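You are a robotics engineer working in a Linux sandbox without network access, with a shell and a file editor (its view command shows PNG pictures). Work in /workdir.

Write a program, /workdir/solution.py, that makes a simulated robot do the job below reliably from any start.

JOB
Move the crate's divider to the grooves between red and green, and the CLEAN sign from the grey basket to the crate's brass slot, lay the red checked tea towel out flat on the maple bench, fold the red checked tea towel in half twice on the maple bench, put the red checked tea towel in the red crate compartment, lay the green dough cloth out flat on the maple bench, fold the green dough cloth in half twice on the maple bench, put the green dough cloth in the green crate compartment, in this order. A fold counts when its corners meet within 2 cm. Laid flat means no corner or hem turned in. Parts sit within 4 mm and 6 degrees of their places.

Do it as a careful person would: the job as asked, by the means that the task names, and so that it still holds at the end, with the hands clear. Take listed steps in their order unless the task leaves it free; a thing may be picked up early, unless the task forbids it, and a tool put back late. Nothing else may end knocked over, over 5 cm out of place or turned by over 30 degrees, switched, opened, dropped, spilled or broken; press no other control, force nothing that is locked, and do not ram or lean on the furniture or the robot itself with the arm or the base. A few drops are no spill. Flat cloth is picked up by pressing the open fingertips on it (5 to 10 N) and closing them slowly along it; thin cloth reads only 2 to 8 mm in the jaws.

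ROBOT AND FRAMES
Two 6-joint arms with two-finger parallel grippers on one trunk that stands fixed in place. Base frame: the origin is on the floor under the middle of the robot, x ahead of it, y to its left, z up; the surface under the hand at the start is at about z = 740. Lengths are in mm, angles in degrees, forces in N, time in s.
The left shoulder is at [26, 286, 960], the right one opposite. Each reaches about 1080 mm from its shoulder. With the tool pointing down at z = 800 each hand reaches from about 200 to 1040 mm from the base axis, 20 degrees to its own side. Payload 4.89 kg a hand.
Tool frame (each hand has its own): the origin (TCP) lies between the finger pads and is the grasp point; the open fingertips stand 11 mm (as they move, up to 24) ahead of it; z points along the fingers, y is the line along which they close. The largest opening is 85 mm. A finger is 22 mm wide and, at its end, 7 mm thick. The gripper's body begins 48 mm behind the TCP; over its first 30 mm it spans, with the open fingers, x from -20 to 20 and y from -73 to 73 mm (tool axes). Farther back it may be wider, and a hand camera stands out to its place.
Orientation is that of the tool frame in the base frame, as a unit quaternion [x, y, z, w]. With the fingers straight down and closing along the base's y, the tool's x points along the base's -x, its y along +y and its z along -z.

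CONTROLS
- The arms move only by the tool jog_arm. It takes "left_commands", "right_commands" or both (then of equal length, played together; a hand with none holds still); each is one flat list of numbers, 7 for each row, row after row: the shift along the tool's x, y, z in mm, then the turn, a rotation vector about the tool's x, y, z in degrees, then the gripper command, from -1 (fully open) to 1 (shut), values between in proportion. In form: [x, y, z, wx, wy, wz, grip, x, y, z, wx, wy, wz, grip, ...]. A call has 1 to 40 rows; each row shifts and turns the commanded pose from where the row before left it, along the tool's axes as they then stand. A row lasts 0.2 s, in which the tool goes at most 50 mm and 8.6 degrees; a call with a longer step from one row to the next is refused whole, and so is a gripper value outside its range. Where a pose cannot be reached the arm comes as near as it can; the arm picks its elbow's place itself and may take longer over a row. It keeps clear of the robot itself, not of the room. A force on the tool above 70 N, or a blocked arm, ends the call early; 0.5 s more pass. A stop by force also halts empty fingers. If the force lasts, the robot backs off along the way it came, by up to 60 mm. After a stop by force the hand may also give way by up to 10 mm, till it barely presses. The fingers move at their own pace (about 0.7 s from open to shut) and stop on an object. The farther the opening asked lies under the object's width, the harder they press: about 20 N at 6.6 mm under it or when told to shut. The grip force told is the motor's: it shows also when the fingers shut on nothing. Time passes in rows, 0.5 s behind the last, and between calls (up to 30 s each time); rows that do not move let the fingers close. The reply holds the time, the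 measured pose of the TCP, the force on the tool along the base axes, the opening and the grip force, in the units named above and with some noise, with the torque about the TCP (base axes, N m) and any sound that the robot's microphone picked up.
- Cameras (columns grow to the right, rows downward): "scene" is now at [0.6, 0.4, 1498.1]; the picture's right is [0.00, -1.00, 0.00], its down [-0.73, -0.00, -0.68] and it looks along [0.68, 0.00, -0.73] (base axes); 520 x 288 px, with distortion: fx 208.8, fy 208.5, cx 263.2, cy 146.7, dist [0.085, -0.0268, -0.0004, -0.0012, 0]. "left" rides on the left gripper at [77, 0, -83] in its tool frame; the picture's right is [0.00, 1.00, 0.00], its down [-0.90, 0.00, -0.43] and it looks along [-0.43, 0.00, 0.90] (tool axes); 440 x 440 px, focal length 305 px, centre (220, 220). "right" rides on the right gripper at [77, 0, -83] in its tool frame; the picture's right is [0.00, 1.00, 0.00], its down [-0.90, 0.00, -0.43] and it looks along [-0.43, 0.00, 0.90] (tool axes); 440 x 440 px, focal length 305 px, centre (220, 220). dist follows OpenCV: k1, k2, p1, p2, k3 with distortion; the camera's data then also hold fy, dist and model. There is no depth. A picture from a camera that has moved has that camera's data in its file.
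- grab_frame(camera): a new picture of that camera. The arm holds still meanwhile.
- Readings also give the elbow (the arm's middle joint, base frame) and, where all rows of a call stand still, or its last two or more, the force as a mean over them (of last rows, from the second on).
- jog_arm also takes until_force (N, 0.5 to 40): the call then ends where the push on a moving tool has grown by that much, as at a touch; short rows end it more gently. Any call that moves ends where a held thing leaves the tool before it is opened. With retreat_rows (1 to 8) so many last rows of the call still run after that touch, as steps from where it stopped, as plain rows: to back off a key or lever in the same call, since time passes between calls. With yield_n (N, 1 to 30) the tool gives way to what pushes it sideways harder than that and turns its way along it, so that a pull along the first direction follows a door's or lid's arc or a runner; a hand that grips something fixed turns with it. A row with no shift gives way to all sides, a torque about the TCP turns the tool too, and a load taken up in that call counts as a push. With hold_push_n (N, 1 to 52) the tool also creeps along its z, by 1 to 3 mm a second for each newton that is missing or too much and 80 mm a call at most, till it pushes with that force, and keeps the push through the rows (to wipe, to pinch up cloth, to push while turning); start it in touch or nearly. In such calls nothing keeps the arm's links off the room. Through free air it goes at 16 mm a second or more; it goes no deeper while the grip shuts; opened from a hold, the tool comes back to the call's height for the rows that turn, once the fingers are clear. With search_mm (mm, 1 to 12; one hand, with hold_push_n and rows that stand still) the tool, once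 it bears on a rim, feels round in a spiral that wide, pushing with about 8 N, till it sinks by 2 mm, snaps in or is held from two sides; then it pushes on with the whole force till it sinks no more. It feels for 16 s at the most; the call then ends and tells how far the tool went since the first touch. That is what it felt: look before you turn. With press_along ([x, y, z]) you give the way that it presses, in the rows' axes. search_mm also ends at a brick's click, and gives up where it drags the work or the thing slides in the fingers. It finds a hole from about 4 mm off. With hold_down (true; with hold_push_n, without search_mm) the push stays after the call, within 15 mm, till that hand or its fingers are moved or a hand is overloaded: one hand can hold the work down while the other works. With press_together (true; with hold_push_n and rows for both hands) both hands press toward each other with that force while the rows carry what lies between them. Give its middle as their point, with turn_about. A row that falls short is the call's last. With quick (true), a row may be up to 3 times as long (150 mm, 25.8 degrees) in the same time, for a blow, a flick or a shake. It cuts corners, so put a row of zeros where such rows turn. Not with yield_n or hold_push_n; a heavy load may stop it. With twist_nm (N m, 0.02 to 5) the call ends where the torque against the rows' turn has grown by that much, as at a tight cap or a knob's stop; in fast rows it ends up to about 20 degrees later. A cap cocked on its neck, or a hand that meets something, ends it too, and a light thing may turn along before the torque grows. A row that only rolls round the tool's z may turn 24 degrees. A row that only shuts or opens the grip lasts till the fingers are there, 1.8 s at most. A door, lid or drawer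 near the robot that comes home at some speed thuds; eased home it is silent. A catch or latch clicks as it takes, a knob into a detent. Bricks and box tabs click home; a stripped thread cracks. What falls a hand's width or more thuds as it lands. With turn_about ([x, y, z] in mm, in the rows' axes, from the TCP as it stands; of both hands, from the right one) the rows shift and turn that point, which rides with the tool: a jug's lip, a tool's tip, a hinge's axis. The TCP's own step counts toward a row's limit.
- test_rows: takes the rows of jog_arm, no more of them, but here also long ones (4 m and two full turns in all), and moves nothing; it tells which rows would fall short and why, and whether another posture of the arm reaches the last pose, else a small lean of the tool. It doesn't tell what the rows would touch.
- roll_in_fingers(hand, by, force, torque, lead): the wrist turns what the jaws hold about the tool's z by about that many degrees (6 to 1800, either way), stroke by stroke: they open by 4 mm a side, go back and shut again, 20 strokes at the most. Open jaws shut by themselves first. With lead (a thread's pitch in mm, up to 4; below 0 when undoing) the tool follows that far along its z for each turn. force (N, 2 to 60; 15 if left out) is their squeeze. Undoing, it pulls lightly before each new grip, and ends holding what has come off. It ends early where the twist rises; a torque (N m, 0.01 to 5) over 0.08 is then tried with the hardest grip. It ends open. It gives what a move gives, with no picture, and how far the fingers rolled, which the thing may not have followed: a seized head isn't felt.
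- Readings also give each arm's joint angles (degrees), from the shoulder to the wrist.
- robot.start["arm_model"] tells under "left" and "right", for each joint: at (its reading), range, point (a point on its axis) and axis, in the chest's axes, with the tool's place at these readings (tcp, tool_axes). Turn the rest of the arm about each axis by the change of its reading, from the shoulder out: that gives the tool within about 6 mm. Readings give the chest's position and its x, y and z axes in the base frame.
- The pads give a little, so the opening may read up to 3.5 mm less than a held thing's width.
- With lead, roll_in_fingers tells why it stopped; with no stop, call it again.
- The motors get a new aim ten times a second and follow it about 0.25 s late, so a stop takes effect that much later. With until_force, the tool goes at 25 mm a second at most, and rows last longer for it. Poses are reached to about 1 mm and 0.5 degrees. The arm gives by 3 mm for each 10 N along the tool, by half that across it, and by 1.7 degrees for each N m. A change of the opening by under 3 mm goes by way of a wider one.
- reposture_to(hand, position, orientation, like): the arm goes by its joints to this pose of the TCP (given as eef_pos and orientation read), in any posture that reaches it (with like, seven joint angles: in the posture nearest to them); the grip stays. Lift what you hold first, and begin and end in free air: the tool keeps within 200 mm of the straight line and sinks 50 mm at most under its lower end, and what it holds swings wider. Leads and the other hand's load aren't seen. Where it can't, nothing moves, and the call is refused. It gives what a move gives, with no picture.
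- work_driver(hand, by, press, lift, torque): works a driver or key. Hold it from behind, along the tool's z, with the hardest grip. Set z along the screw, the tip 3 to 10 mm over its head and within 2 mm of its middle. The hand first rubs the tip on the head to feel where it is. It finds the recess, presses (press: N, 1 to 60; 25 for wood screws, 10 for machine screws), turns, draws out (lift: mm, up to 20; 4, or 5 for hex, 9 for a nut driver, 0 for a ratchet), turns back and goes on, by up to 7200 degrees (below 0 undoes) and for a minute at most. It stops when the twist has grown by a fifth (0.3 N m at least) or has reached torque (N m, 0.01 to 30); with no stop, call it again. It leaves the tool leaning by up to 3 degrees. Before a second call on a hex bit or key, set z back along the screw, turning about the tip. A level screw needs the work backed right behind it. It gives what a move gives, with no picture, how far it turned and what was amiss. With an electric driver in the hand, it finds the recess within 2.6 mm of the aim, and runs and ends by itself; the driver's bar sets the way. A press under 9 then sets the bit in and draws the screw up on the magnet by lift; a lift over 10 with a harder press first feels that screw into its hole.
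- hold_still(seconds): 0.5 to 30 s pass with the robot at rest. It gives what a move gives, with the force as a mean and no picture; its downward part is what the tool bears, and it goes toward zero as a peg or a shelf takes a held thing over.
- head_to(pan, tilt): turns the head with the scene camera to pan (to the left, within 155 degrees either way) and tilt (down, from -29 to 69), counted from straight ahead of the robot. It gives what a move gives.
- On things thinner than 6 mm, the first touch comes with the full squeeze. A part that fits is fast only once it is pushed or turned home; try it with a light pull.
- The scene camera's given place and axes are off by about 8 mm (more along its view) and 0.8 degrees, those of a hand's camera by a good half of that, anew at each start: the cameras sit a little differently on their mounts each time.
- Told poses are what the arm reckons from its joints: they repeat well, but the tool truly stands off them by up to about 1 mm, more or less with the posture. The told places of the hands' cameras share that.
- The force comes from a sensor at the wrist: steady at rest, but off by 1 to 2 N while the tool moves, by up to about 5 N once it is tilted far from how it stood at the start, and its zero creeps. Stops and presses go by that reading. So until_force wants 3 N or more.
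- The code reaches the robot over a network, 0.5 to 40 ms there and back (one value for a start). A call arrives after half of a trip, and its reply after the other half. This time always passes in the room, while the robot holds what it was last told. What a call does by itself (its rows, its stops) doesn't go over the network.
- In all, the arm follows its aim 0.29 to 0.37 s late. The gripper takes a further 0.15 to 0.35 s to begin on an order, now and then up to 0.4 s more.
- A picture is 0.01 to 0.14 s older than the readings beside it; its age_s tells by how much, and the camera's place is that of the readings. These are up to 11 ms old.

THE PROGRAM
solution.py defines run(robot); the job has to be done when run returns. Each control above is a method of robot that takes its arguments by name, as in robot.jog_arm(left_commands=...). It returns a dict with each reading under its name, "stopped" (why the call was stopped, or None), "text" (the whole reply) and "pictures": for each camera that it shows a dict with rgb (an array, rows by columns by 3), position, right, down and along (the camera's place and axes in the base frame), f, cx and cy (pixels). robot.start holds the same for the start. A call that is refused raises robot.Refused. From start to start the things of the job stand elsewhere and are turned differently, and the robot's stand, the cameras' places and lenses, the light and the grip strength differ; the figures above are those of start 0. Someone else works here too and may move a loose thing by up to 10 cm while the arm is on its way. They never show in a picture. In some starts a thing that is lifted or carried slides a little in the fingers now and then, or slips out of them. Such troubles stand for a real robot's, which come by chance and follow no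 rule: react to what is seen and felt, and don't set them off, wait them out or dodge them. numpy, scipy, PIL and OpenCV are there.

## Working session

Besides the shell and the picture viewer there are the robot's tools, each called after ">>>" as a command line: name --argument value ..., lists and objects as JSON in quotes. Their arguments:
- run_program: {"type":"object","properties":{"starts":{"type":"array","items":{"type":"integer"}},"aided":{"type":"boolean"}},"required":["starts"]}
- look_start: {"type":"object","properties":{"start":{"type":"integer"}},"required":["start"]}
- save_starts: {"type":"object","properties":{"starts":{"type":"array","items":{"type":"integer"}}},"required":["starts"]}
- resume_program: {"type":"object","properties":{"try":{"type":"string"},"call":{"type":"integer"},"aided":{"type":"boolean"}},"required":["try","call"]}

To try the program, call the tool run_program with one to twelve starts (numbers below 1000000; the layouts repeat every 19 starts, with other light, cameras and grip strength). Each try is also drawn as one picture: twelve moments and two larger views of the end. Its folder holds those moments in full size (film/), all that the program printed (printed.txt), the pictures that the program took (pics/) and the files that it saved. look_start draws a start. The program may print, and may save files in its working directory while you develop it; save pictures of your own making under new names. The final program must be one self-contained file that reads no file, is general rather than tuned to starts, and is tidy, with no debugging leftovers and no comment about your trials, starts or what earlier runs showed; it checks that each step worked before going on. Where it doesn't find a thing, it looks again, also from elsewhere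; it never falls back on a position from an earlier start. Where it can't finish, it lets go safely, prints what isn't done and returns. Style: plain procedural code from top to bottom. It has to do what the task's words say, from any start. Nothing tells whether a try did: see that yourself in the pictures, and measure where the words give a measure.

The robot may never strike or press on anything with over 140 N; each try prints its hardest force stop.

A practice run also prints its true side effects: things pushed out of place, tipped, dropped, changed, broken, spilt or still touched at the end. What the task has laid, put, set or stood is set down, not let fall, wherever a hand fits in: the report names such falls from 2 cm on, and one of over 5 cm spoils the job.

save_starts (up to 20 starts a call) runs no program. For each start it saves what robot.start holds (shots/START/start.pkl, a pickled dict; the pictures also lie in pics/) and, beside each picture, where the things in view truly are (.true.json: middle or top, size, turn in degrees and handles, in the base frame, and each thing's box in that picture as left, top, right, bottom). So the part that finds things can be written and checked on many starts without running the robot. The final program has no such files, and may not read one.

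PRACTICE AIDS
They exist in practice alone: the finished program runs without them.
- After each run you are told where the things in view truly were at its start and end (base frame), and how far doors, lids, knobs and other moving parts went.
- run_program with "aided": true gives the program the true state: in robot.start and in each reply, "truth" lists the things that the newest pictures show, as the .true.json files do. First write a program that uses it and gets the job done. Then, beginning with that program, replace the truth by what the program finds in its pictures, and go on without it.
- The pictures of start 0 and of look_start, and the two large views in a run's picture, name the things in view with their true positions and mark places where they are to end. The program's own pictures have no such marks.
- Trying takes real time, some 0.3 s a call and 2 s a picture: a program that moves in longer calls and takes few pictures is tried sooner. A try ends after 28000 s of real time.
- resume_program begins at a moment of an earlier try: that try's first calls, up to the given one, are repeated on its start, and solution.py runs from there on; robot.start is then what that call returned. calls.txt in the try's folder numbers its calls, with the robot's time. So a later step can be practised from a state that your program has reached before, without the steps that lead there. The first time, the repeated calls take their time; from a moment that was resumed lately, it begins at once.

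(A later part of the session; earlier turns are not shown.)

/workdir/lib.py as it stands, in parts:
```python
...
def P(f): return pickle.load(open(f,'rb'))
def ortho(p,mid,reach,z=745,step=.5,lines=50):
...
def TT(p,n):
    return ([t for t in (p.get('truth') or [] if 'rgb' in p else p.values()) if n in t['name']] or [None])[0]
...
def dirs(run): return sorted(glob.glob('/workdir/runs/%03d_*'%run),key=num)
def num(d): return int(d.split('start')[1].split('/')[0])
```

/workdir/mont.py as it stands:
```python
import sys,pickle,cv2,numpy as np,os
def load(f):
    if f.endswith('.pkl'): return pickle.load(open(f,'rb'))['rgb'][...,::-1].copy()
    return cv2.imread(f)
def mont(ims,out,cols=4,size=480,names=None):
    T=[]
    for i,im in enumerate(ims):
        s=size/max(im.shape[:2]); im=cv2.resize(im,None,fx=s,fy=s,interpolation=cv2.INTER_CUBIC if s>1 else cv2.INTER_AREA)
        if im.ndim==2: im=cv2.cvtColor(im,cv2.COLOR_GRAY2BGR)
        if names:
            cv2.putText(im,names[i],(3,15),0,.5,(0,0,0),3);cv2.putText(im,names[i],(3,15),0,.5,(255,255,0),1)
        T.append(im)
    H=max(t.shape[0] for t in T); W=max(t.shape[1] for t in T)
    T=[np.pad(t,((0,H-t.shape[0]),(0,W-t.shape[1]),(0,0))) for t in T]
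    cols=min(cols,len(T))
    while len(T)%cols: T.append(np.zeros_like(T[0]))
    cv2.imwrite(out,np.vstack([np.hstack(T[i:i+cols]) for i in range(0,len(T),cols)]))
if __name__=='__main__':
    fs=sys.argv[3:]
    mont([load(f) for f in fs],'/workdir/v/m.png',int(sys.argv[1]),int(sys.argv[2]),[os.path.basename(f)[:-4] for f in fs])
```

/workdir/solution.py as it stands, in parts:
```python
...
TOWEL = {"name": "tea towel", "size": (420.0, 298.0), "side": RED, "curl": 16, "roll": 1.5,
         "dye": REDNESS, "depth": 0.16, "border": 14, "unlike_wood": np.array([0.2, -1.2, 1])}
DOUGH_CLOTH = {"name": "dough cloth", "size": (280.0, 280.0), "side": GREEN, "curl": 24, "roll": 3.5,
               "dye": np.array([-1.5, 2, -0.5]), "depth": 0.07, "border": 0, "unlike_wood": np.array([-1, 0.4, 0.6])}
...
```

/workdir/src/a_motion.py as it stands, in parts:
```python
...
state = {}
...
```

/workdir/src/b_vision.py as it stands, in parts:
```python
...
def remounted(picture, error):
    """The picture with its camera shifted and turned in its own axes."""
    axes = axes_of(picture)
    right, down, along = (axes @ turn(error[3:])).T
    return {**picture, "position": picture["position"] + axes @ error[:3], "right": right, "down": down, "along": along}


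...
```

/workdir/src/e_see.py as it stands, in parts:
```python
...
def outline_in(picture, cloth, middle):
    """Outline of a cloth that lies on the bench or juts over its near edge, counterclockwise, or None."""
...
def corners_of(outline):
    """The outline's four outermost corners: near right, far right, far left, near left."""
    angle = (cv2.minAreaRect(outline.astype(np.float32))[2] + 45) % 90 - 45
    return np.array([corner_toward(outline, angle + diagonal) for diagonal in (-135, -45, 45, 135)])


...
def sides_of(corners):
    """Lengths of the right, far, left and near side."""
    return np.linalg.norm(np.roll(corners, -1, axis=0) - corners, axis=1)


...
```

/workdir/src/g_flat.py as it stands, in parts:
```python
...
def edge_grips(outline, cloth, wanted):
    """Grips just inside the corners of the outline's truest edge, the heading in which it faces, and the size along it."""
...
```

```bash
cd /workdir && cat src/a_motion.py eg.py one.sh mk.sh exp/e29.py exp/dbg.py exp/c4.py
```

```text
"""Refit the linen crate (divider, CLEAN sign), then lay out, fold and stow two cloths."""
import itertools

import cv2
import numpy as np
from scipy import ndimage, optimize
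from scipy.spatial.transform import Rotation

HANDS = ("left", "right")
UP = np.array([0.0, 0.0, 1.0])
OPEN = 85.0
BENCH = 740.0
CLEAR = 880.0
TIPS = 24.0
CAMERA = np.array([77.0, 0.0, -83.0])
state = {}


# ---------------------------------------------------------------- geometry

def unit(v):
    return np.asarray(v, float) / max(np.linalg.norm(v), 1e-9)


def way(angle):
    """Level unit vector for a heading in degrees."""
    return np.array([np.cos(np.radians(angle)), np.sin(np.radians(angle))])


def heading(v):
    return float(np.degrees(np.arctan2(v[1], v[0])))


def wrap(angle):
    return (angle + 180.0) % 360.0 - 180.0


def across(v):
    return np.array([-v[1], v[0]])


def at(xy, z):
    return np.array([xy[0], xy[1], z], float)


def gap(a, b):
    return float(np.linalg.norm(np.subtract(a, b)))


def world(place, points):
    """Base coordinates of level points given in the axes of a place (x, y, heading)."""
    return place[:2] + np.asarray(points, float) @ np.array([way(place[2]), way(place[2] + 90)])


def local(place, points):
    return (np.asarray(points, float) - place[:2]) @ np.array([way(place[2]), way(place[2] + 90)]).T


def turn(vector):
    """Rotation matrix of a rotation vector in degrees."""
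    return cv2.Rodrigues(np.radians(np.asarray(vector, float)))[0]


def turn_between(first, second):
    """Rotation vector in degrees, in the axes of the first orientation, that leads to the second."""
    return Rotation.from_matrix(first.T @ second).as_rotvec(degrees=True)


def leaning(lean, toward):
    """Rotation that leans downward fingers toward a heading."""
    return turn(at(way(toward - 90) * lean, 0))


def tool(yaw=0.0, lean=0.0):
    """Orientation of a hand whose camera faces a heading and whose fingers lean the same way."""
    return leaning(lean, yaw) @ turn(UP * yaw) @ np.diag([-1.0, 1.0, -1.0])


# ---------------------------------------------------------------- the arms' reach

def measure_arm(model, chest):
    """Link lengths of one arm, from the model that the robot tells."""
    point, axis, tcp = np.array(model["point"]), np.array(model["axis"]), np.array(model["tcp"])

    def link(a, b):
        return np.linalg.norm(np.cross(b - a, axis[1]))

    wrist = point[5] + axis[5] * ((tcp - point[5]) @ axis[5])
    return {"base": point[0] + chest, "upper": link(point[1], point[3]), "fore": link(point[3], point[4]),
            "aside": (wrist - point[0]) @ axis[1], "wrist": link(point[4], wrist), "hand": gap(wrist, tcp)}


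def posture(hand, position, orientation):
    """The arm's joints in space for a pose, its wrist roll, and how many mm of reach it has to spare."""
    arm = state["arms"][hand]
    fingers = orientation[:, 2]
    wrist = position - arm["hand"] * fingers
    out = wrist - arm["base"]
    radius = np.hypot(out[0], out[1])
    swing = heading(out) - np.degrees(np.arcsin(np.clip(arm["aside"] / radius, -1, 1)))
    ahead, side = at(way(swing), 0), at(way(swing + 90), 0)
    link = unit(ahead * -fingers[2] + UP * (fingers @ ahead))
    knuckle = wrist - arm["wrist"] * link - arm["aside"] * side
    span = knuckle - arm["base"]
    length = np.linalg.norm(span)
    rise = np.arctan2(span[2], span @ ahead) + np.arccos(
        np.clip((arm["upper"] ** 2 + length ** 2 - arm["fore"] ** 2) / (2 * arm["upper"] * length), -1, 1))
    elbow = arm["base"] + arm["upper"] * (np.cos(rise) * ahead + np.sin(rise) * UP)
    roll = np.degrees(np.arctan2(-orientation[:, 1] @ link, -orientation[:, 0] @ link))
    spare = min(arm["upper"] + arm["fore"] - 8 - length, length - 180, radius - abs(arm["aside"]) - 90,
                (168 - abs(roll)) * 5, (0.9 - abs(fingers @ side)) * 1000)
    return {"spare": spare, "roll": roll,
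            "joints": [elbow, knuckle, wrist - arm["wrist"] * link, wrist, position - 70 * fingers]}


def spare(hand, position, orientation):
    return posture(hand, position, orientation)["spare"]


def bearing(hand, xy):
    """Heading from the arm's base to a place."""
    return heading(np.asarray(xy)[:2] - state["arms"][hand]["base"][:2])


def sweep(hand, start, goal, count):
    """Poses from one pose to another, along which the wrist rolls the way that its range allows."""
    rolls = [posture(hand, *end)["roll"] for end in (start, goal)]
    poses = []
    for part in np.linspace(0, 1, count + 1)[1:]:
        position = start[0] + (goal[0] - start[0]) * part
        fingers = unit(start[1][:, 2] + (goal[1][:, 2] - start[1][:, 2]) * part)
        facing = leaning(np.degrees(np.arccos(min(-fingers[2], 1))), heading(fingers)) @ tool()
        excess = posture(hand, position, facing)["roll"] - (rolls[0] + (rolls[1] - rolls[0]) * part)
        poses.append((position, facing @ turn(UP * excess)))
    return poses


# ---------------------------------------------------------------- moving

def pose(hand):
    reply = state["reply"]
    return np.array(reply[hand + "_eef_pos"], float), Rotation.from_quat(reply[hand + "_orientation"]).as_matrix()


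def opening(hand):
    return state["reply"][hand + "_opening"]


def force(hand):
    return np.array(state["reply"][hand + "_wrist_force"], float)


def grip_value(width):
    return float(np.clip(1 - 2 * width / OPEN, -1, 1))


def play(rows, **options):
    """Send rows for one or both hands, in as many calls as they need. Tells why it stopped, or None."""
    for first in range(0, max(map(len, rows.values())), 40):
        commands = {hand + "_commands": [float(x) for row in some[first:first + 40] for x in row]
                    for hand, some in rows.items()}
        state["reply"] = state["robot"].jog_arm(**commands, **options)
        if state["reply"]["stopped"]:
            return state["reply"]["stopped"]
        if "out of reach" in state["reply"]["text"]:
            return "out of reach"
    return None


def move(paths, speed=240.0, rest=0, **options):
    """Lead hands together through waypoints (position, orientation, opening); None keeps a value."""
    now = {hand: pose(hand) for hand in paths}
    rows = {hand: [] for hand in paths}
    for index in range(max(map(len, paths.values()))):
        legs, count = {}, 0
        for hand, path in paths.items():
            position, orientation, width = path[index] if index < len(path) else (None, None, None)
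            here, facing = now[hand]
            position = here if position is None else position
            orientation = facing if orientation is None else orientation
            spin = turn_between(facing, orientation)
            legs[hand] = (position - here, facing, spin)
            now[hand] = (position, orientation)
            if width is not None and width != state["width"][hand]:
                state["width"][hand], count = width, max(count, 1)
            need = max(gap(position, here) / (0.2 * speed), np.linalg.norm(spin) / 8.4)
            count = max(count, int(np.ceil(need - 1e-3)))
        for hand, (shift, facing, spin) in legs.items():
            for step in range(count):
                axes = facing @ turn(spin * step / count)
                rows[hand].append([*(axes.T @ shift / count), *(spin / count), grip_value(state["width"][hand])])
    for hand in paths:
        rows[hand] += [[0.0] * 6 + [grip_value(state["width"][hand])]] * rest
    return play(rows, **options)


def set_jaws(widths, steps=1, rest=2, **options):
    """Bring the fingers of hands that stand still to new openings, over a number of rows."""
    rows = {}
    for hand, width in widths.items():
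        ramp = list(np.linspace(state["width"][hand], width, steps + 1)[1:]) + [width] * rest
        rows[hand] = [[0.0] * 6 + [grip_value(w)] for w in ramp]
        state["width"][hand] = width
    return play(rows, **options)


def slipped(stop):
    return bool(stop) and "left the tool" in stop


def travel(goals, width=None, height=CLEAR, rest=0):
    """Take hands through free air to poses (position, orientation)."""
    for _ in range(3):
        ends, count = {}, 1
        for hand, (position, orientation) in goals.items():
            here, facing = pose(hand)
            ends[hand] = (at(here, max(here[2], height)), facing), (at(position, max(position[2], height)), orientation)
            turns = [facing] + [facing for _, facing in sweep(hand, *ends[hand], 6)]
            spin = 6 * max(np.linalg.norm(turn_between(a, b)) for a, b in zip(turns, turns[1:]))
            count = max(count, int(np.ceil(max(spin / 8.1, gap(ends[hand][0][0], ends[hand][1][0]) / 47))))
        paths = {hand: [(*ends[hand][0], None)] + [(*step, width) for step in sweep(hand, *ends[hand], count) + [goal]]
                 for hand, goal in goals.items()}
        if not slipped(move(paths, rest=rest)):
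            return


def parked(hand):
    return at((430, 400 if hand == "left" else -400), 1130), tool()


def wake(robot):
    """Note what the robot tells of itself at the start."""
    start = robot.start
    state.clear()
    state.update(robot=robot, reply=start, width={hand: OPEN for hand in HANDS}, filled=False, lay=180,
                 mounts={camera: np.zeros(6) for camera in (*HANDS, "scene")})
    state["arms"] = {hand: measure_arm(start["arm_model"][hand], np.array(start["chest position"]))
                     for hand in HANDS}

# eg.py RUNS: edge chosen from the first view after the fetch; flat test against truth on all flatten views
exec(open('/workdir/lib.py').read())
first={'tea':[],'dough':[]}; rows={}
for run in map(int,sys.argv[1:]):
  for d in dirs(run):
    ps=[p for p in map(P,sorted(glob.glob(d+'/p*right.pkl'))) if 'see' in p['who']]; done=set()
    for p,nx in zip(ps,ps[1:]+[None]):
        name='dough' if p['state']['filled'] or run in(55,56) else 'tea'; cl=TOWEL if name=='tea' else DOUGH_CLOTH; t=TT(p,name)
        if t is None or (nx and TT(nx,name) and TT(nx,name)['own_corners']==t['own_corners']): continue
        state.update(p['state']); o=outline_in(remounted(p,state['mounts']['right']),cl,state['cloth'])
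        if o is None: continue
        q=corners_of(o)
        if name not in done: done.add(name); first[name].append('%d:%d(%d)'%(num(d),wrap(edge_grips(o,cl,340)[1]),sides_of(q)[1]))
        if t['lies_open']>.96 and lies_flat(o,cl,9):
            c=np.array(t['own_corners']); s=np.linalg.norm(np.roll(c,-1,0)-c,axis=1); s-=np.where(s>350,420,cl['size'][1]); bad=-(s+np.roll(s,1)).min()
            need=min(k for k in range(-9,10) if lies_flat(o,cl,k))
            rows.setdefault(name,[]).append((int(bad),need,int((sides_of(q)-np.array(cl['size'][::-1]*2)).min()),int(max(angle_at(o,x) for x in q))))
for k,v in first.items(): print(k,*v)
for k,v in rows.items(): print(k,*['%d:%d(%d,%d)'%x for x in sorted(v)])
#!/bin/bash
for d in $(ls -d /workdir/runs/$(printf %03d $1)_* | sort -V); do echo "${d##*start}: $(grep -h '^==\|^##\|^Stopped\|Error' $d/log.txt | sed -E "s/ #[0-9]+ t=[0-9]+//; s/^== //; s/(F1|F2|ST) (dou|tea)/\1/; s/'//g; s/ST True .* S /ST S/; s/ top .*//; s/far\(/f(/; s/near\(/n(/" | tr '\n' '|' | cut -c1-${2:-900})"; done
#!/bin/bash
cd /workdir; cat src/*.py exp/dbg.py exp/c4.py exp/$1.py > solution.py; python3 -m pyflakes solution.py 2>/dev/null | grep undefined; python3 -c "import ast;ast.parse(open('solution.py').read())"
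real_run=run
@guarded
def run(robot):
    robot=dwake(robot); D['verbose']=False; watch(); spy('ease_divider_in','feel_sign_in','is_seated','find_plate','take')
    f=follow
    def g(steps,speed,**k):
        r=f(steps,speed,**k); w=sys._getframe(1).f_code.co_name
        if w=='carry' and speed==120: snap('right'); snap('scene'); print('  hang',opening('right'))
        if w=='clamp': snap('right')
        return r
    globals()['follow']=g
    real_run(robot)

# ---- development aids
import time, pickle, os, sys
ARM_MODEL={'left': {'at': [14.47, 18.26, 0.0, 79.54, 97.82, 89.97, 14.44], 'range': [[-170.0, 170.0], [-95.0, 112.0], [0.0, 0.0], [2.0, 164.0], [-66.0, 273.0], [-170.0, 170.0], [-175.0, 175.0]], 'point': [[60.0, 420.0, 0.0], [25.5, 286.4, 0.0], [25.5, 286.4, 0.0], [187.2, 380.0, 403.6], [563.2, 282.9, 350.4], [531.5, 160.0, 350.4], [628.4, 134.9, 250.5]], 'axis': [[0.0, 0.0, -1.0], [0.2498, 0.9683, 0.0], [0.0, 0.0, 0.0], [0.2498, 0.9683, 0.0], [-0.2498, -0.9683, 0.0], [0.9683, -0.2498, 0.0005], [-0.0003, 0.0007, 1.0]], 'slides': [False, False, False, False, False, False, False], 'tcp': [628.4, 134.8, 108.4], 'tool_axes': [[-1.0, 0.0005, -0.0003], [0.0005, 1.0, -0.0007], [0.0003, -0.0007, -1.0]]}, 'right': {'at': [-4.58, -6.0, 0.0, 110.67, 104.7, 89.98, -4.6], 'range': [[-170.0, 170.0], [-95.0, 112.0], [0.0, 0.0], [2.0, 164.0], [-66.0, 273.0], [-170.0, 170.0], [-175.0, 175.0]], 'point': [[60.0, -420.0, 0.0], [71.0, -282.4, 0.0], [71.0, -282.4, 0.0], [16.3, -409.5, 422.7], [394.3, -439.8, 323.4], [404.4, -313.2, 323.4], [504.1, -321.1, 223.4]], 'axis': [[0.0, 0.0, 1.0], [0.0798, 0.9968, 0.0], [0.0, 0.0, 0.0], [0.0798, 0.9968, 0.0], [-0.0798, -0.9968, 0.0], [-0.9968, 0.0798, -0.0004], [0.0004, 0.0002, -1.0]], 'slides': [False, False, False, False, False, False, False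], 'tcp': [504.2, -321.1, 81.4], 'tool_axes': [[-1.0, -0.0004, -0.0004], [-0.0004, 1.0, 0.0002], [0.0004, 0.0002, -1.0]]}}
D={'n':0,'calls':0,'truth':{},'t0':time.time(),'verbose':True}
np.set_printoptions(precision=1,suppress=True,linewidth=200)
class Spy:
    def __init__(s,r):
        s.r=r; s.start=dict(r.start); s.Refused=r.Refused
        s.start.setdefault('arm_model',ARM_MODEL); s.keep(s.start)
        if 'left_eef_pos' not in s.start: s.start.update({k:v for k,v in s.hold_still(seconds=0.5).items() if k!='pictures'})
    def keep(s,o):
        for t in o.get('truth') or []: D['truth'][t['name']]=t
    def __getattr__(s,n):
        def f(**k):
            t0=time.time(); o=getattr(s.r,n)(**k); s.keep(o); D['calls']+=1
            if n=='grab_frame':
                c=k['camera']; p=dict(o['pictures'][c]); p['truth']=o.get('truth'); p['cam']=c
                p['poses']={h:pose(h) for h in HANDS}; p['open']={h:opening(h) for h in HANDS}
                p['state']={a:b for a,b in state.items() if a not in('robot','reply')}
                p['who']=[sys._getframe(i).f_code.co_name for i in (1,2,3)]
                pickle.dump(p,open('p%03d_%s.pkl'%(D['calls'],c),'wb'))
                if D['verbose']: print('  #%d pic %s'%(D['calls'],c))
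            elif n=='jog_arm' and (D['verbose'] or o['stopped'] or any('reach' in a for a in o)):
                hs=[h for h in HANDS if h+'_commands' in k]
                extra={a:b for a,b in o.items() if not a.startswith(('left_','right_','chest','head','left joints','right joints')) and a not in('text','truth','pictures','clock','stopped')}
                print('  #%d jog %dr %.0fs t=%.0f'%(D['calls'],len(k[hs[0]+'_commands'])//7,time.time()-t0,o['clock']),*['%s %s F%s o%s g%s'%(h[0],o[h+'_eef_pos'],o[h+'_wrist_force'],o[h+'_opening'],o[h+'_gripper_force']) for h in hs],(o['stopped'] or '')[:70],[a[:50] for a in extra if not a.startswith('stopped')] or '')
< truncated lines 302-401 >
...turn f(*a)
    globals()['edge_grips']=g
```

```bash
cd /workdir && cat lib.py gs.py pin.py exp/e33.py; cat exp/c4.py; time python3 eg.py 54 57
```

```text
import glob,pickle,sys,json,os
for f in sorted(glob.glob('/workdir/src/*.py')): exec(compile(open(f).read(),f,'exec'))
from mont import mont
np.set_printoptions(precision=1,suppress=True,linewidth=200)
def P(f): return pickle.load(open(f,'rb'))
def ortho(p,mid,reach,z=745,step=.5,lines=50):
    G=grid(mid,reach,z,step); im=sample(p,G)[::-1,::-1,::-1].copy()
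    def px(q): return (int((mid[1]+reach-q[1])/step),int((mid[0]+reach-q[0])/step))
    if lines:
      for v in range(-1000,1300,lines):
        if abs(v-mid[0])<reach: y=px((v,0))[1]; cv2.line(im,(0,y),(9999,y),(255,255,0),1); cv2.putText(im,str(v),(2,y-2),0,.45,(0,0,0),1)
        if abs(v-mid[1])<reach: x=px((0,v))[0]; cv2.line(im,(x,0),(x,9999),(255,255,0),1); cv2.putText(im,str(v),(x+2,32),0,.45,(0,0,0),1)
    for t in p.get('truth') or []:
        for i,c in enumerate(t.get('own_corners',[])): cv2.circle(im,px(c),4,(255,0,0),2); cv2.putText(im,str(i),px(c),0,.6,(255,0,0),2)
    return im,px
def marked(p,gamma=.7,s=2):
    im=cv2.resize((255*(p['rgb'][...,::-1]/255.)**gamma).astype(np.uint8),None,fx=s,fy=s,interpolation=cv2.INTER_CUBIC)
    for t in p.get('truth') or []:
        for i,c in enumerate(t.get('own_corners',[])): q=tuple(((project(p,c)+.5)*s).astype(int).tolist()); cv2.circle(im,q,3,(255,0,0),1); cv2.putText(im,str(i),q,0,.5,(255,0,0),1)
    return im
def layout(s):
    d={}
    for f in glob.glob('/workdir/shots/%d/pics/*.true.json'%(s%19)):
        for t in json.load(open(f))['things']: d[t['name']]=t
    return d
def TT(p,n):
    return ([t for t in (p.get('truth') or [] if 'rgb' in p else p.values()) if n in t['name']] or [None])[0]
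def TP(p,n):
    t=TT(p,n); q=np.array([*t['centre'][:2],t['yaw']-90.]); return at(world(q,({'l':6.5,'b':-6.2}.get(n[0],0),0)),q[2])
def dirs(run): return sorted(glob.glob('/workdir/runs/%03d_*'%run),key=num)
def num(d): return int(d.split('start')[1].split('/')[0])
# gs.py RUN starts name "[idx]" size : see() pictures of one cloth counted back from its last
exec(open('/workdir/lib.py').read())
run=int(sys.argv[1]); S=[int(x) for x in sys.argv[2].split(',')]; name=sys.argv[3]; idx=eval(sys.argv[4]); size=int(sys.argv[5]); ims=[]
cl=TOWEL if name=='tea' else DOUGH_CLOTH
for s in S:
    d='/workdir/runs/%03d_start%d'%(run,s)
    ps=[(f,p) for f in sorted(glob.glob(d+'/p*right.pkl')) for p in [P(f)] if 'see' in p['who'] and (name=='tea')==(not p['state']['filled'])]
    for i in idx:
        f,p=ps[i]; state.update(p['state']); p=remounted(p,state['mounts']['right']); t=TT(p,name); p['truth']=[t]
        o=outline_in(p,cl,state['cloth']); m=(o.min(0)+o.max(0))/2; r=np.ptp(o,axis=0).max()/2+15
        im,px=ortho(p,m,r,744,2*r/size,0)
        cv2.putText(im,'%d %s'%(s,f.split('/')[-1][:4]),(3,14),0,.5,(0,0,0),1); ims.append(im)
mont(ims,'/workdir/v/m.png',len(idx),size)
# pin.py name k RUNS : where the k-th edge pinch of the right hand landed, and the next view
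exec(open('/workdir/lib.py').read())
name=sys.argv[1]; k=int(sys.argv[2]); cl=TOWEL if name=='tea' else DOUGH_CLOTH; ims=[]
for run in map(int,sys.argv[3:]):
  for d in dirs(run):
    ps=[p for f in sorted(glob.glob(d+'/p*right.pkl')) for p in [P(f)] if 'see' in p['who'] and (name=='tea')==(not p['state']['filled'])]
    ps=[p for p,q in zip(ps,ps[1:]) if TT(p,name)['own_corners']!=TT(q,name)['own_corners']]
    if len(ps)<k+2: continue
    for j in (k,k+1):
        p=ps[j]; state.update(p['state']); p=remounted(p,state['mounts']['right']); t=TT(p,name); p['truth']=[t]
        o=outline_in(p,cl,state['cloth'])
        if j==k: g,_=edge_grips(o,cl,180*k); pt,R=g['right']; c=np.array(t['own_corners']); i=np.linalg.norm(c[:,:2]-pt,axis=1).argmin()
        c=np.array(t['own_corners'])[i]
        im,px=ortho(p,c[:2]+unit(o.mean(0)-c[:2])*40,65,744,.6,0)
        cv2.polylines(im,[np.array([px(x) for x in o])],True,(255,0,255),1)
        if j==k:
            for s in (1,-1): cv2.line(im,px(pt+s*26*R[:2,1]+11*R[:2,0]),px(pt+s*26*R[:2,1]-11*R[:2,0]),(0,0,0),8)
        cv2.putText(im,'%d/%d z%d'%(run,num(d),c[2]-740),(3,14),0,.5,(0,0,0),1); ims.append(im)
mont(ims,'/workdir/v/m.png',8,215)
real_run=run
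@guarded
def run(robot):
    robot=dwake(robot); D['verbose']=False; watch(); spy('ease_divider_in','feel_sign_in','is_seated','find_plate','take')
    forced=[[('dou',2)],[('tea',2)],[('dou',2)],[('tea',1)]][seed()%4]; print('== VAR',forced)
    f=follow
    def g(steps,speed,**k):
        r=f(steps,speed,**k); w=sys._getframe(1).f_code.co_name
        if w=='carry' and speed==120: snap('right'); print('  hang',opening('right'))
        if w=='clamp' and speed==80: snap('right'); print('  shut',[opening(h) for h in steps[0]])
        if w=='undo_two_folds' or (w=='lay_out' and speed==180 and 'undo' in sys._getframe(2).f_code.co_name): snap('scene')
        return r
    globals()['follow']=g
    isf=is_folded
    def h(c,cloth,folds,lee):
        r=isf(c,cloth,folds,lee)
        if lee<20 and (cloth['name'][:3],folds) in forced and isf(c,cloth,folds,ROUGHLY): forced.pop(); print('== FORCED',r); return False
        if state['reply']['clock']>800 and not r and lee<20: raise RuntimeError('time cap')
        return r
    globals()['is_folded']=h
    capped(6)
    real_run(robot)
K={'inset':45}
def C(cloth): return np.array(T(cloth['name'])['own_corners'])
def spread(cloth):
    c=C(cloth); return round(max(gap(a,b) for a in c for b in c))
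def seed(): return int(abs(sum(state['robot'].start['left_eef_pos'])*10))
def v3(v): return '(%d,%d,%d)'%tuple(np.round(v))
def head(tag,cloth): return '== %s %s #%d t=%.0f'%(tag,cloth['name'][:3],D['calls'],state['reply']['clock'])
def order(cloth):
    c=C(cloth); i=np.argsort(c[:,0]); n=sorted(i[:2],key=lambda k:c[k,1]); f=sorted(i[2:],key=lambda k:c[k,1])
    state['order']=[int(k) for k in (f[0],f[1],n[1],n[0])]
def layers(cloth):
    c=C(cloth)[state['order']]; return 'far%s near%s tb%s'%(v3(c[1]-c[0]),v3(c[2]-c[3]),v3((c[3]+c[2]-c[0]-c[1])/2))
def tr(tag,cloth,cam='right'):
    snap(cam); print('==   ',tag,'#%d'%D['calls'],*[v3(c-(0,0,740)) for c in C(cloth)[state['order']]],'S',spread(cloth),[opening(h) for h in HANDS])
def sd(r): return r is not None and ' '.join('%d'%x for x in sides_of(r))
def watch():
    def after(name,g):
        f=globals()[name]
        def w(*a,**k):
            r=f(*a,**k)
            try:
                if D['truth']: g(r,*a)
                elif name not in('see','pinch'): print('== %s #%d t=%.0f'%(name,D['calls'],state['reply']['clock']),sd(r) if isinstance(r,np.ndarray) else r)
            except Exception as e: print('## watch',name,repr(e))
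            return r
        globals()[name]=w
    def seen(o,cloth,dist):
        if dist==500 and o is not None: D.setdefault('lays',[]).append('%d/%d%s'%(T(cloth['name'])['lies_open']*100,T(cloth['name'])['top_z']-740,D.pop('op',''))); order(cloth)
    after('see',seen)
    after('pinch',lambda r,g,*a:D.update(op=D.get('op','')+('' if r else 'x')))
    after('lay_flat',lambda r,c:print(head('flat',c),*D.pop('lays')))
    after('fold_once',lambda r,c,q:print(head('F1',c),sd(r),layers(c).split(' tb')[0]))
    after('jut_out',lambda r,c,q,s,j:print('  J',D['calls'],r is not None and r.round().tolist(),layers(c),spread(c)))
    after('clamp',lambda r,g,n:print('  CL' if r else '== CLAMP FAILED',D['calls'],[opening(h) for h in g]))
    after('fold_again',lambda r,c,q:print(head('F2',c),sd(r),layers(c),'S',spread(c)))
    after('stow',lambda r,c,q:print(head('ST',c),r,layers(c),'S',spread(c),'top',T(c['name'])['top_z']))
    after('peel',lambda r,g:print('== peel',r,[opening(h) for h in g],D.pop('op','')))
    for n in ('move_divider','move_sign','measure_edge','put_back'): after(n,lambda r,n=n:print('  --',n,D['calls'],state['reply']['clock'],state['bench']))
def note(cloth,t,q):
    if D['truth']: c=C(cloth)[state['order']]; print('  AIM',D['calls'],t['right']-q[1],t['left']-q[2],'true-seen',c[:2,:2].mean(0)-t['right'])
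def trace_all(cloth):
    f=follow
    def g(steps,speed,**k):
        n=K.get('every',99)
        for i in range(0,len(steps),n):
            f(steps[i:i+n],speed,**k); snap('right'); p,R=pose('right'); c=(C(cloth)[state['order']]-p-R[:,2]*24)@R
            print('   ',sys._getframe(1).f_code.co_name,D['calls'],layers(cloth),'| tool',*[v3(x) for x in c if abs(x[2])<70 and abs(x[1])<70],opening('right'))
    globals()['follow']=g
def dump_towel():
    for _ in range(3):
        travel({"right": parked("right")}, OPEN); g=basket_grips(find('basket'),TOWEL)
        if pinch(g,42,FLOOR+3): break
    w=state['work']; k=moved(g,state['crate'][:2]+(-40,60))
    follow([over(g,0,0,170),over(moved(g,.6*middle_of(g)+.4*w),0,0,330),over(k,0,0,400),over(k,0,0,370)],200)
    set_jaws({'left':60},rest=0); travel({'left':parked('left')}); k=moved({'right':k['right']},state['crate'][:2]+(0,-30))
    follow([over(k,0,0,480),over(k,0,0,150)],240); set_jaws({'right':60},rest=0)
def capped(n):
    f=edge_grips
    def g(*a):
        if len(D.get('lays',[]))>n: print('== TOO MANY',*D['lays']); raise RuntimeError('cap')
        return f(*a)
    globals()['edge_grips']=g
tea 85:-6(335) 86:-13(413) 87:-2(390) 88:3(416) 89:-1(417) 90:-4(412) 92:84(333) 93:-1(418) 94:-1(420) 100:0(418) 101:-13(419) 102:-1(348) 103:179(390) 104:-8(415) 105:-9(379) 106:-9(408) 107:-8(415) 108:-7(412) 109:-10(357) 110:-8(419) 111:-16(354) 112:-9(342) 113:83(323) 115:-9(360)
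dough 85:15(279) 86:0(279) 87:-9(276) 88:8(279) 89:-7(277) 90:-9(276) 92:-8(278) 94:4(278) 100:-162(200) 101:0(277) 102:-5(277) 104:7(277) 106:3(279) 107:10(277) 108:4(276) 111:14(279) 112:6(279) 113:2(278)
tea 6:-4(-5,100) 7:-3(-5,105) 7:-3(-2,105) 7:-1(-3,112) 8:-5(-5,99) 8:-5(-2,99) 8:-5(-2,99) 8:-3(-5,105) 10:-5(-5,99) 11:-5(-6,99) 11:-5(-5,99) 11:-5(-5,99) 11:-3(-5,105) 12:-3(-7,105) 13:-3(-8,105) 13:-3(-8,105) 13:-3(-7,105) 14:-5(-6,99) 15:-5(-6,99) 18:-1(-14,105) 19:-3(-10,105) 21:-1(-11,112) 30:4(-11,135) 31:1(-16,100) 31:7(-22,100) 31:7(-22,112) 34:0(-15,110) 35:4(-11,135) 35:6(-9,143) 36:3(-13,128) 37:4(-14,135) 38:5(-20,105) 39:3(-16,128) 41:5(-17,139) 42:3(-17,131) 44:5(-15,139) 45:4(-19,119) 64:5(-20,139)
dough 4:-6(-5,94) 9:-6(-6,94) 10:-6(-9,93) 10:-5(-6,99) 11:-6(-6,95) 11:-5(-11,99) 13:-6(-6,93) 14:-6(-11,93) 14:-6(-9,93) 14:-5(-9,99) 15:-6(-14,94) 17:-5(-9,99) 17:-5(-9,99) 18:-4(-11,100) 19:-7(-9,88) 19:-3(-9,105) 20:-5(-12,99) 21:-7(-13,88) 21:-5(-12,99) 28:-1(-18,112) 32:-3(-20,98) 38:8(-31,128) 53:1(-17,121)
real	1m49.628s
user	1m40.064s
sys	0m8.702s
```

```bash
cd /workdir && cat > fv.py <<'EOF'
# fv.py name k cols size RUNS : k-th distinct flatten view, with chosen grips
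exec(open('/workdir/lib.py').read())
name=sys.argv[1]; ks=eval(sys.argv[2]); cols=int(sys.argv[3]); size=int(sys.argv[4]); cl=TOWEL if name=='tea' else DOUGH_CLOTH; ims=[]
for spec in sys.argv[5:]:
  run,*ss=map(int,spec.split(','))
  for d in dirs(run):
    if ss and num(d) not in ss: continue
    ps=[p for f in sorted(glob.glob(d+'/p*right.pkl')) for p in [P(f)] if 'see' in p['who'] and (name=='tea')==(not p['state']['filled'])]
    if ps and ps[0]['truth']: ps=[p for p,q in zip(ps,ps[1:]+[None]) if q is None or not TT(q,name) or not TT(p,name) or TT(p,name)['own_corners']!=TT(q,name)['own_corners']]
    for k in ks:
        if k>=len(ps): ims.append(np.zeros((size,size,3),np.uint8)); continue
        p=ps[k]; state.update(p['state']); p=remounted(p,state['mounts']['right']); t=TT(p,name); p['truth']=[t] if t else []
        o=outline_in(p,cl,state['cloth']); m=(o.min(0)+o.max(0))/2; r=np.ptp(o,axis=0).max()/2+15
        im,px=ortho(p,m,r,744,2*r/size,0)
        g=edge_grips(o,cl,state['lay']+160)[0]
        for pt,R in g.values():
            for s in (1,-1): cv2.line(im,px(pt+s*26*R[:2,1]+11*R[:2,0]),px(pt+s*26*R[:2,1]-11*R[:2,0]),(0,0,0),3)
        cv2.putText(im,'%d %s'%(num(d),sides_of(corners_of(o)).astype(int)),(3,14),0,.45,(0,0,0),1); ims.append(im)
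mont(ims,'/workdir/v/m.png',cols,size)
EOF
python3 fv.py tea "[0]" 4 340 57
```

```text
Traceback (most recent call last):
  File "/workdir/fv.py", line 15, in <module>
    g=edge_grips(o,cl,state['lay']+160)[0]
                      ~~~~~^^^^^^^
KeyError: 'lay'
```

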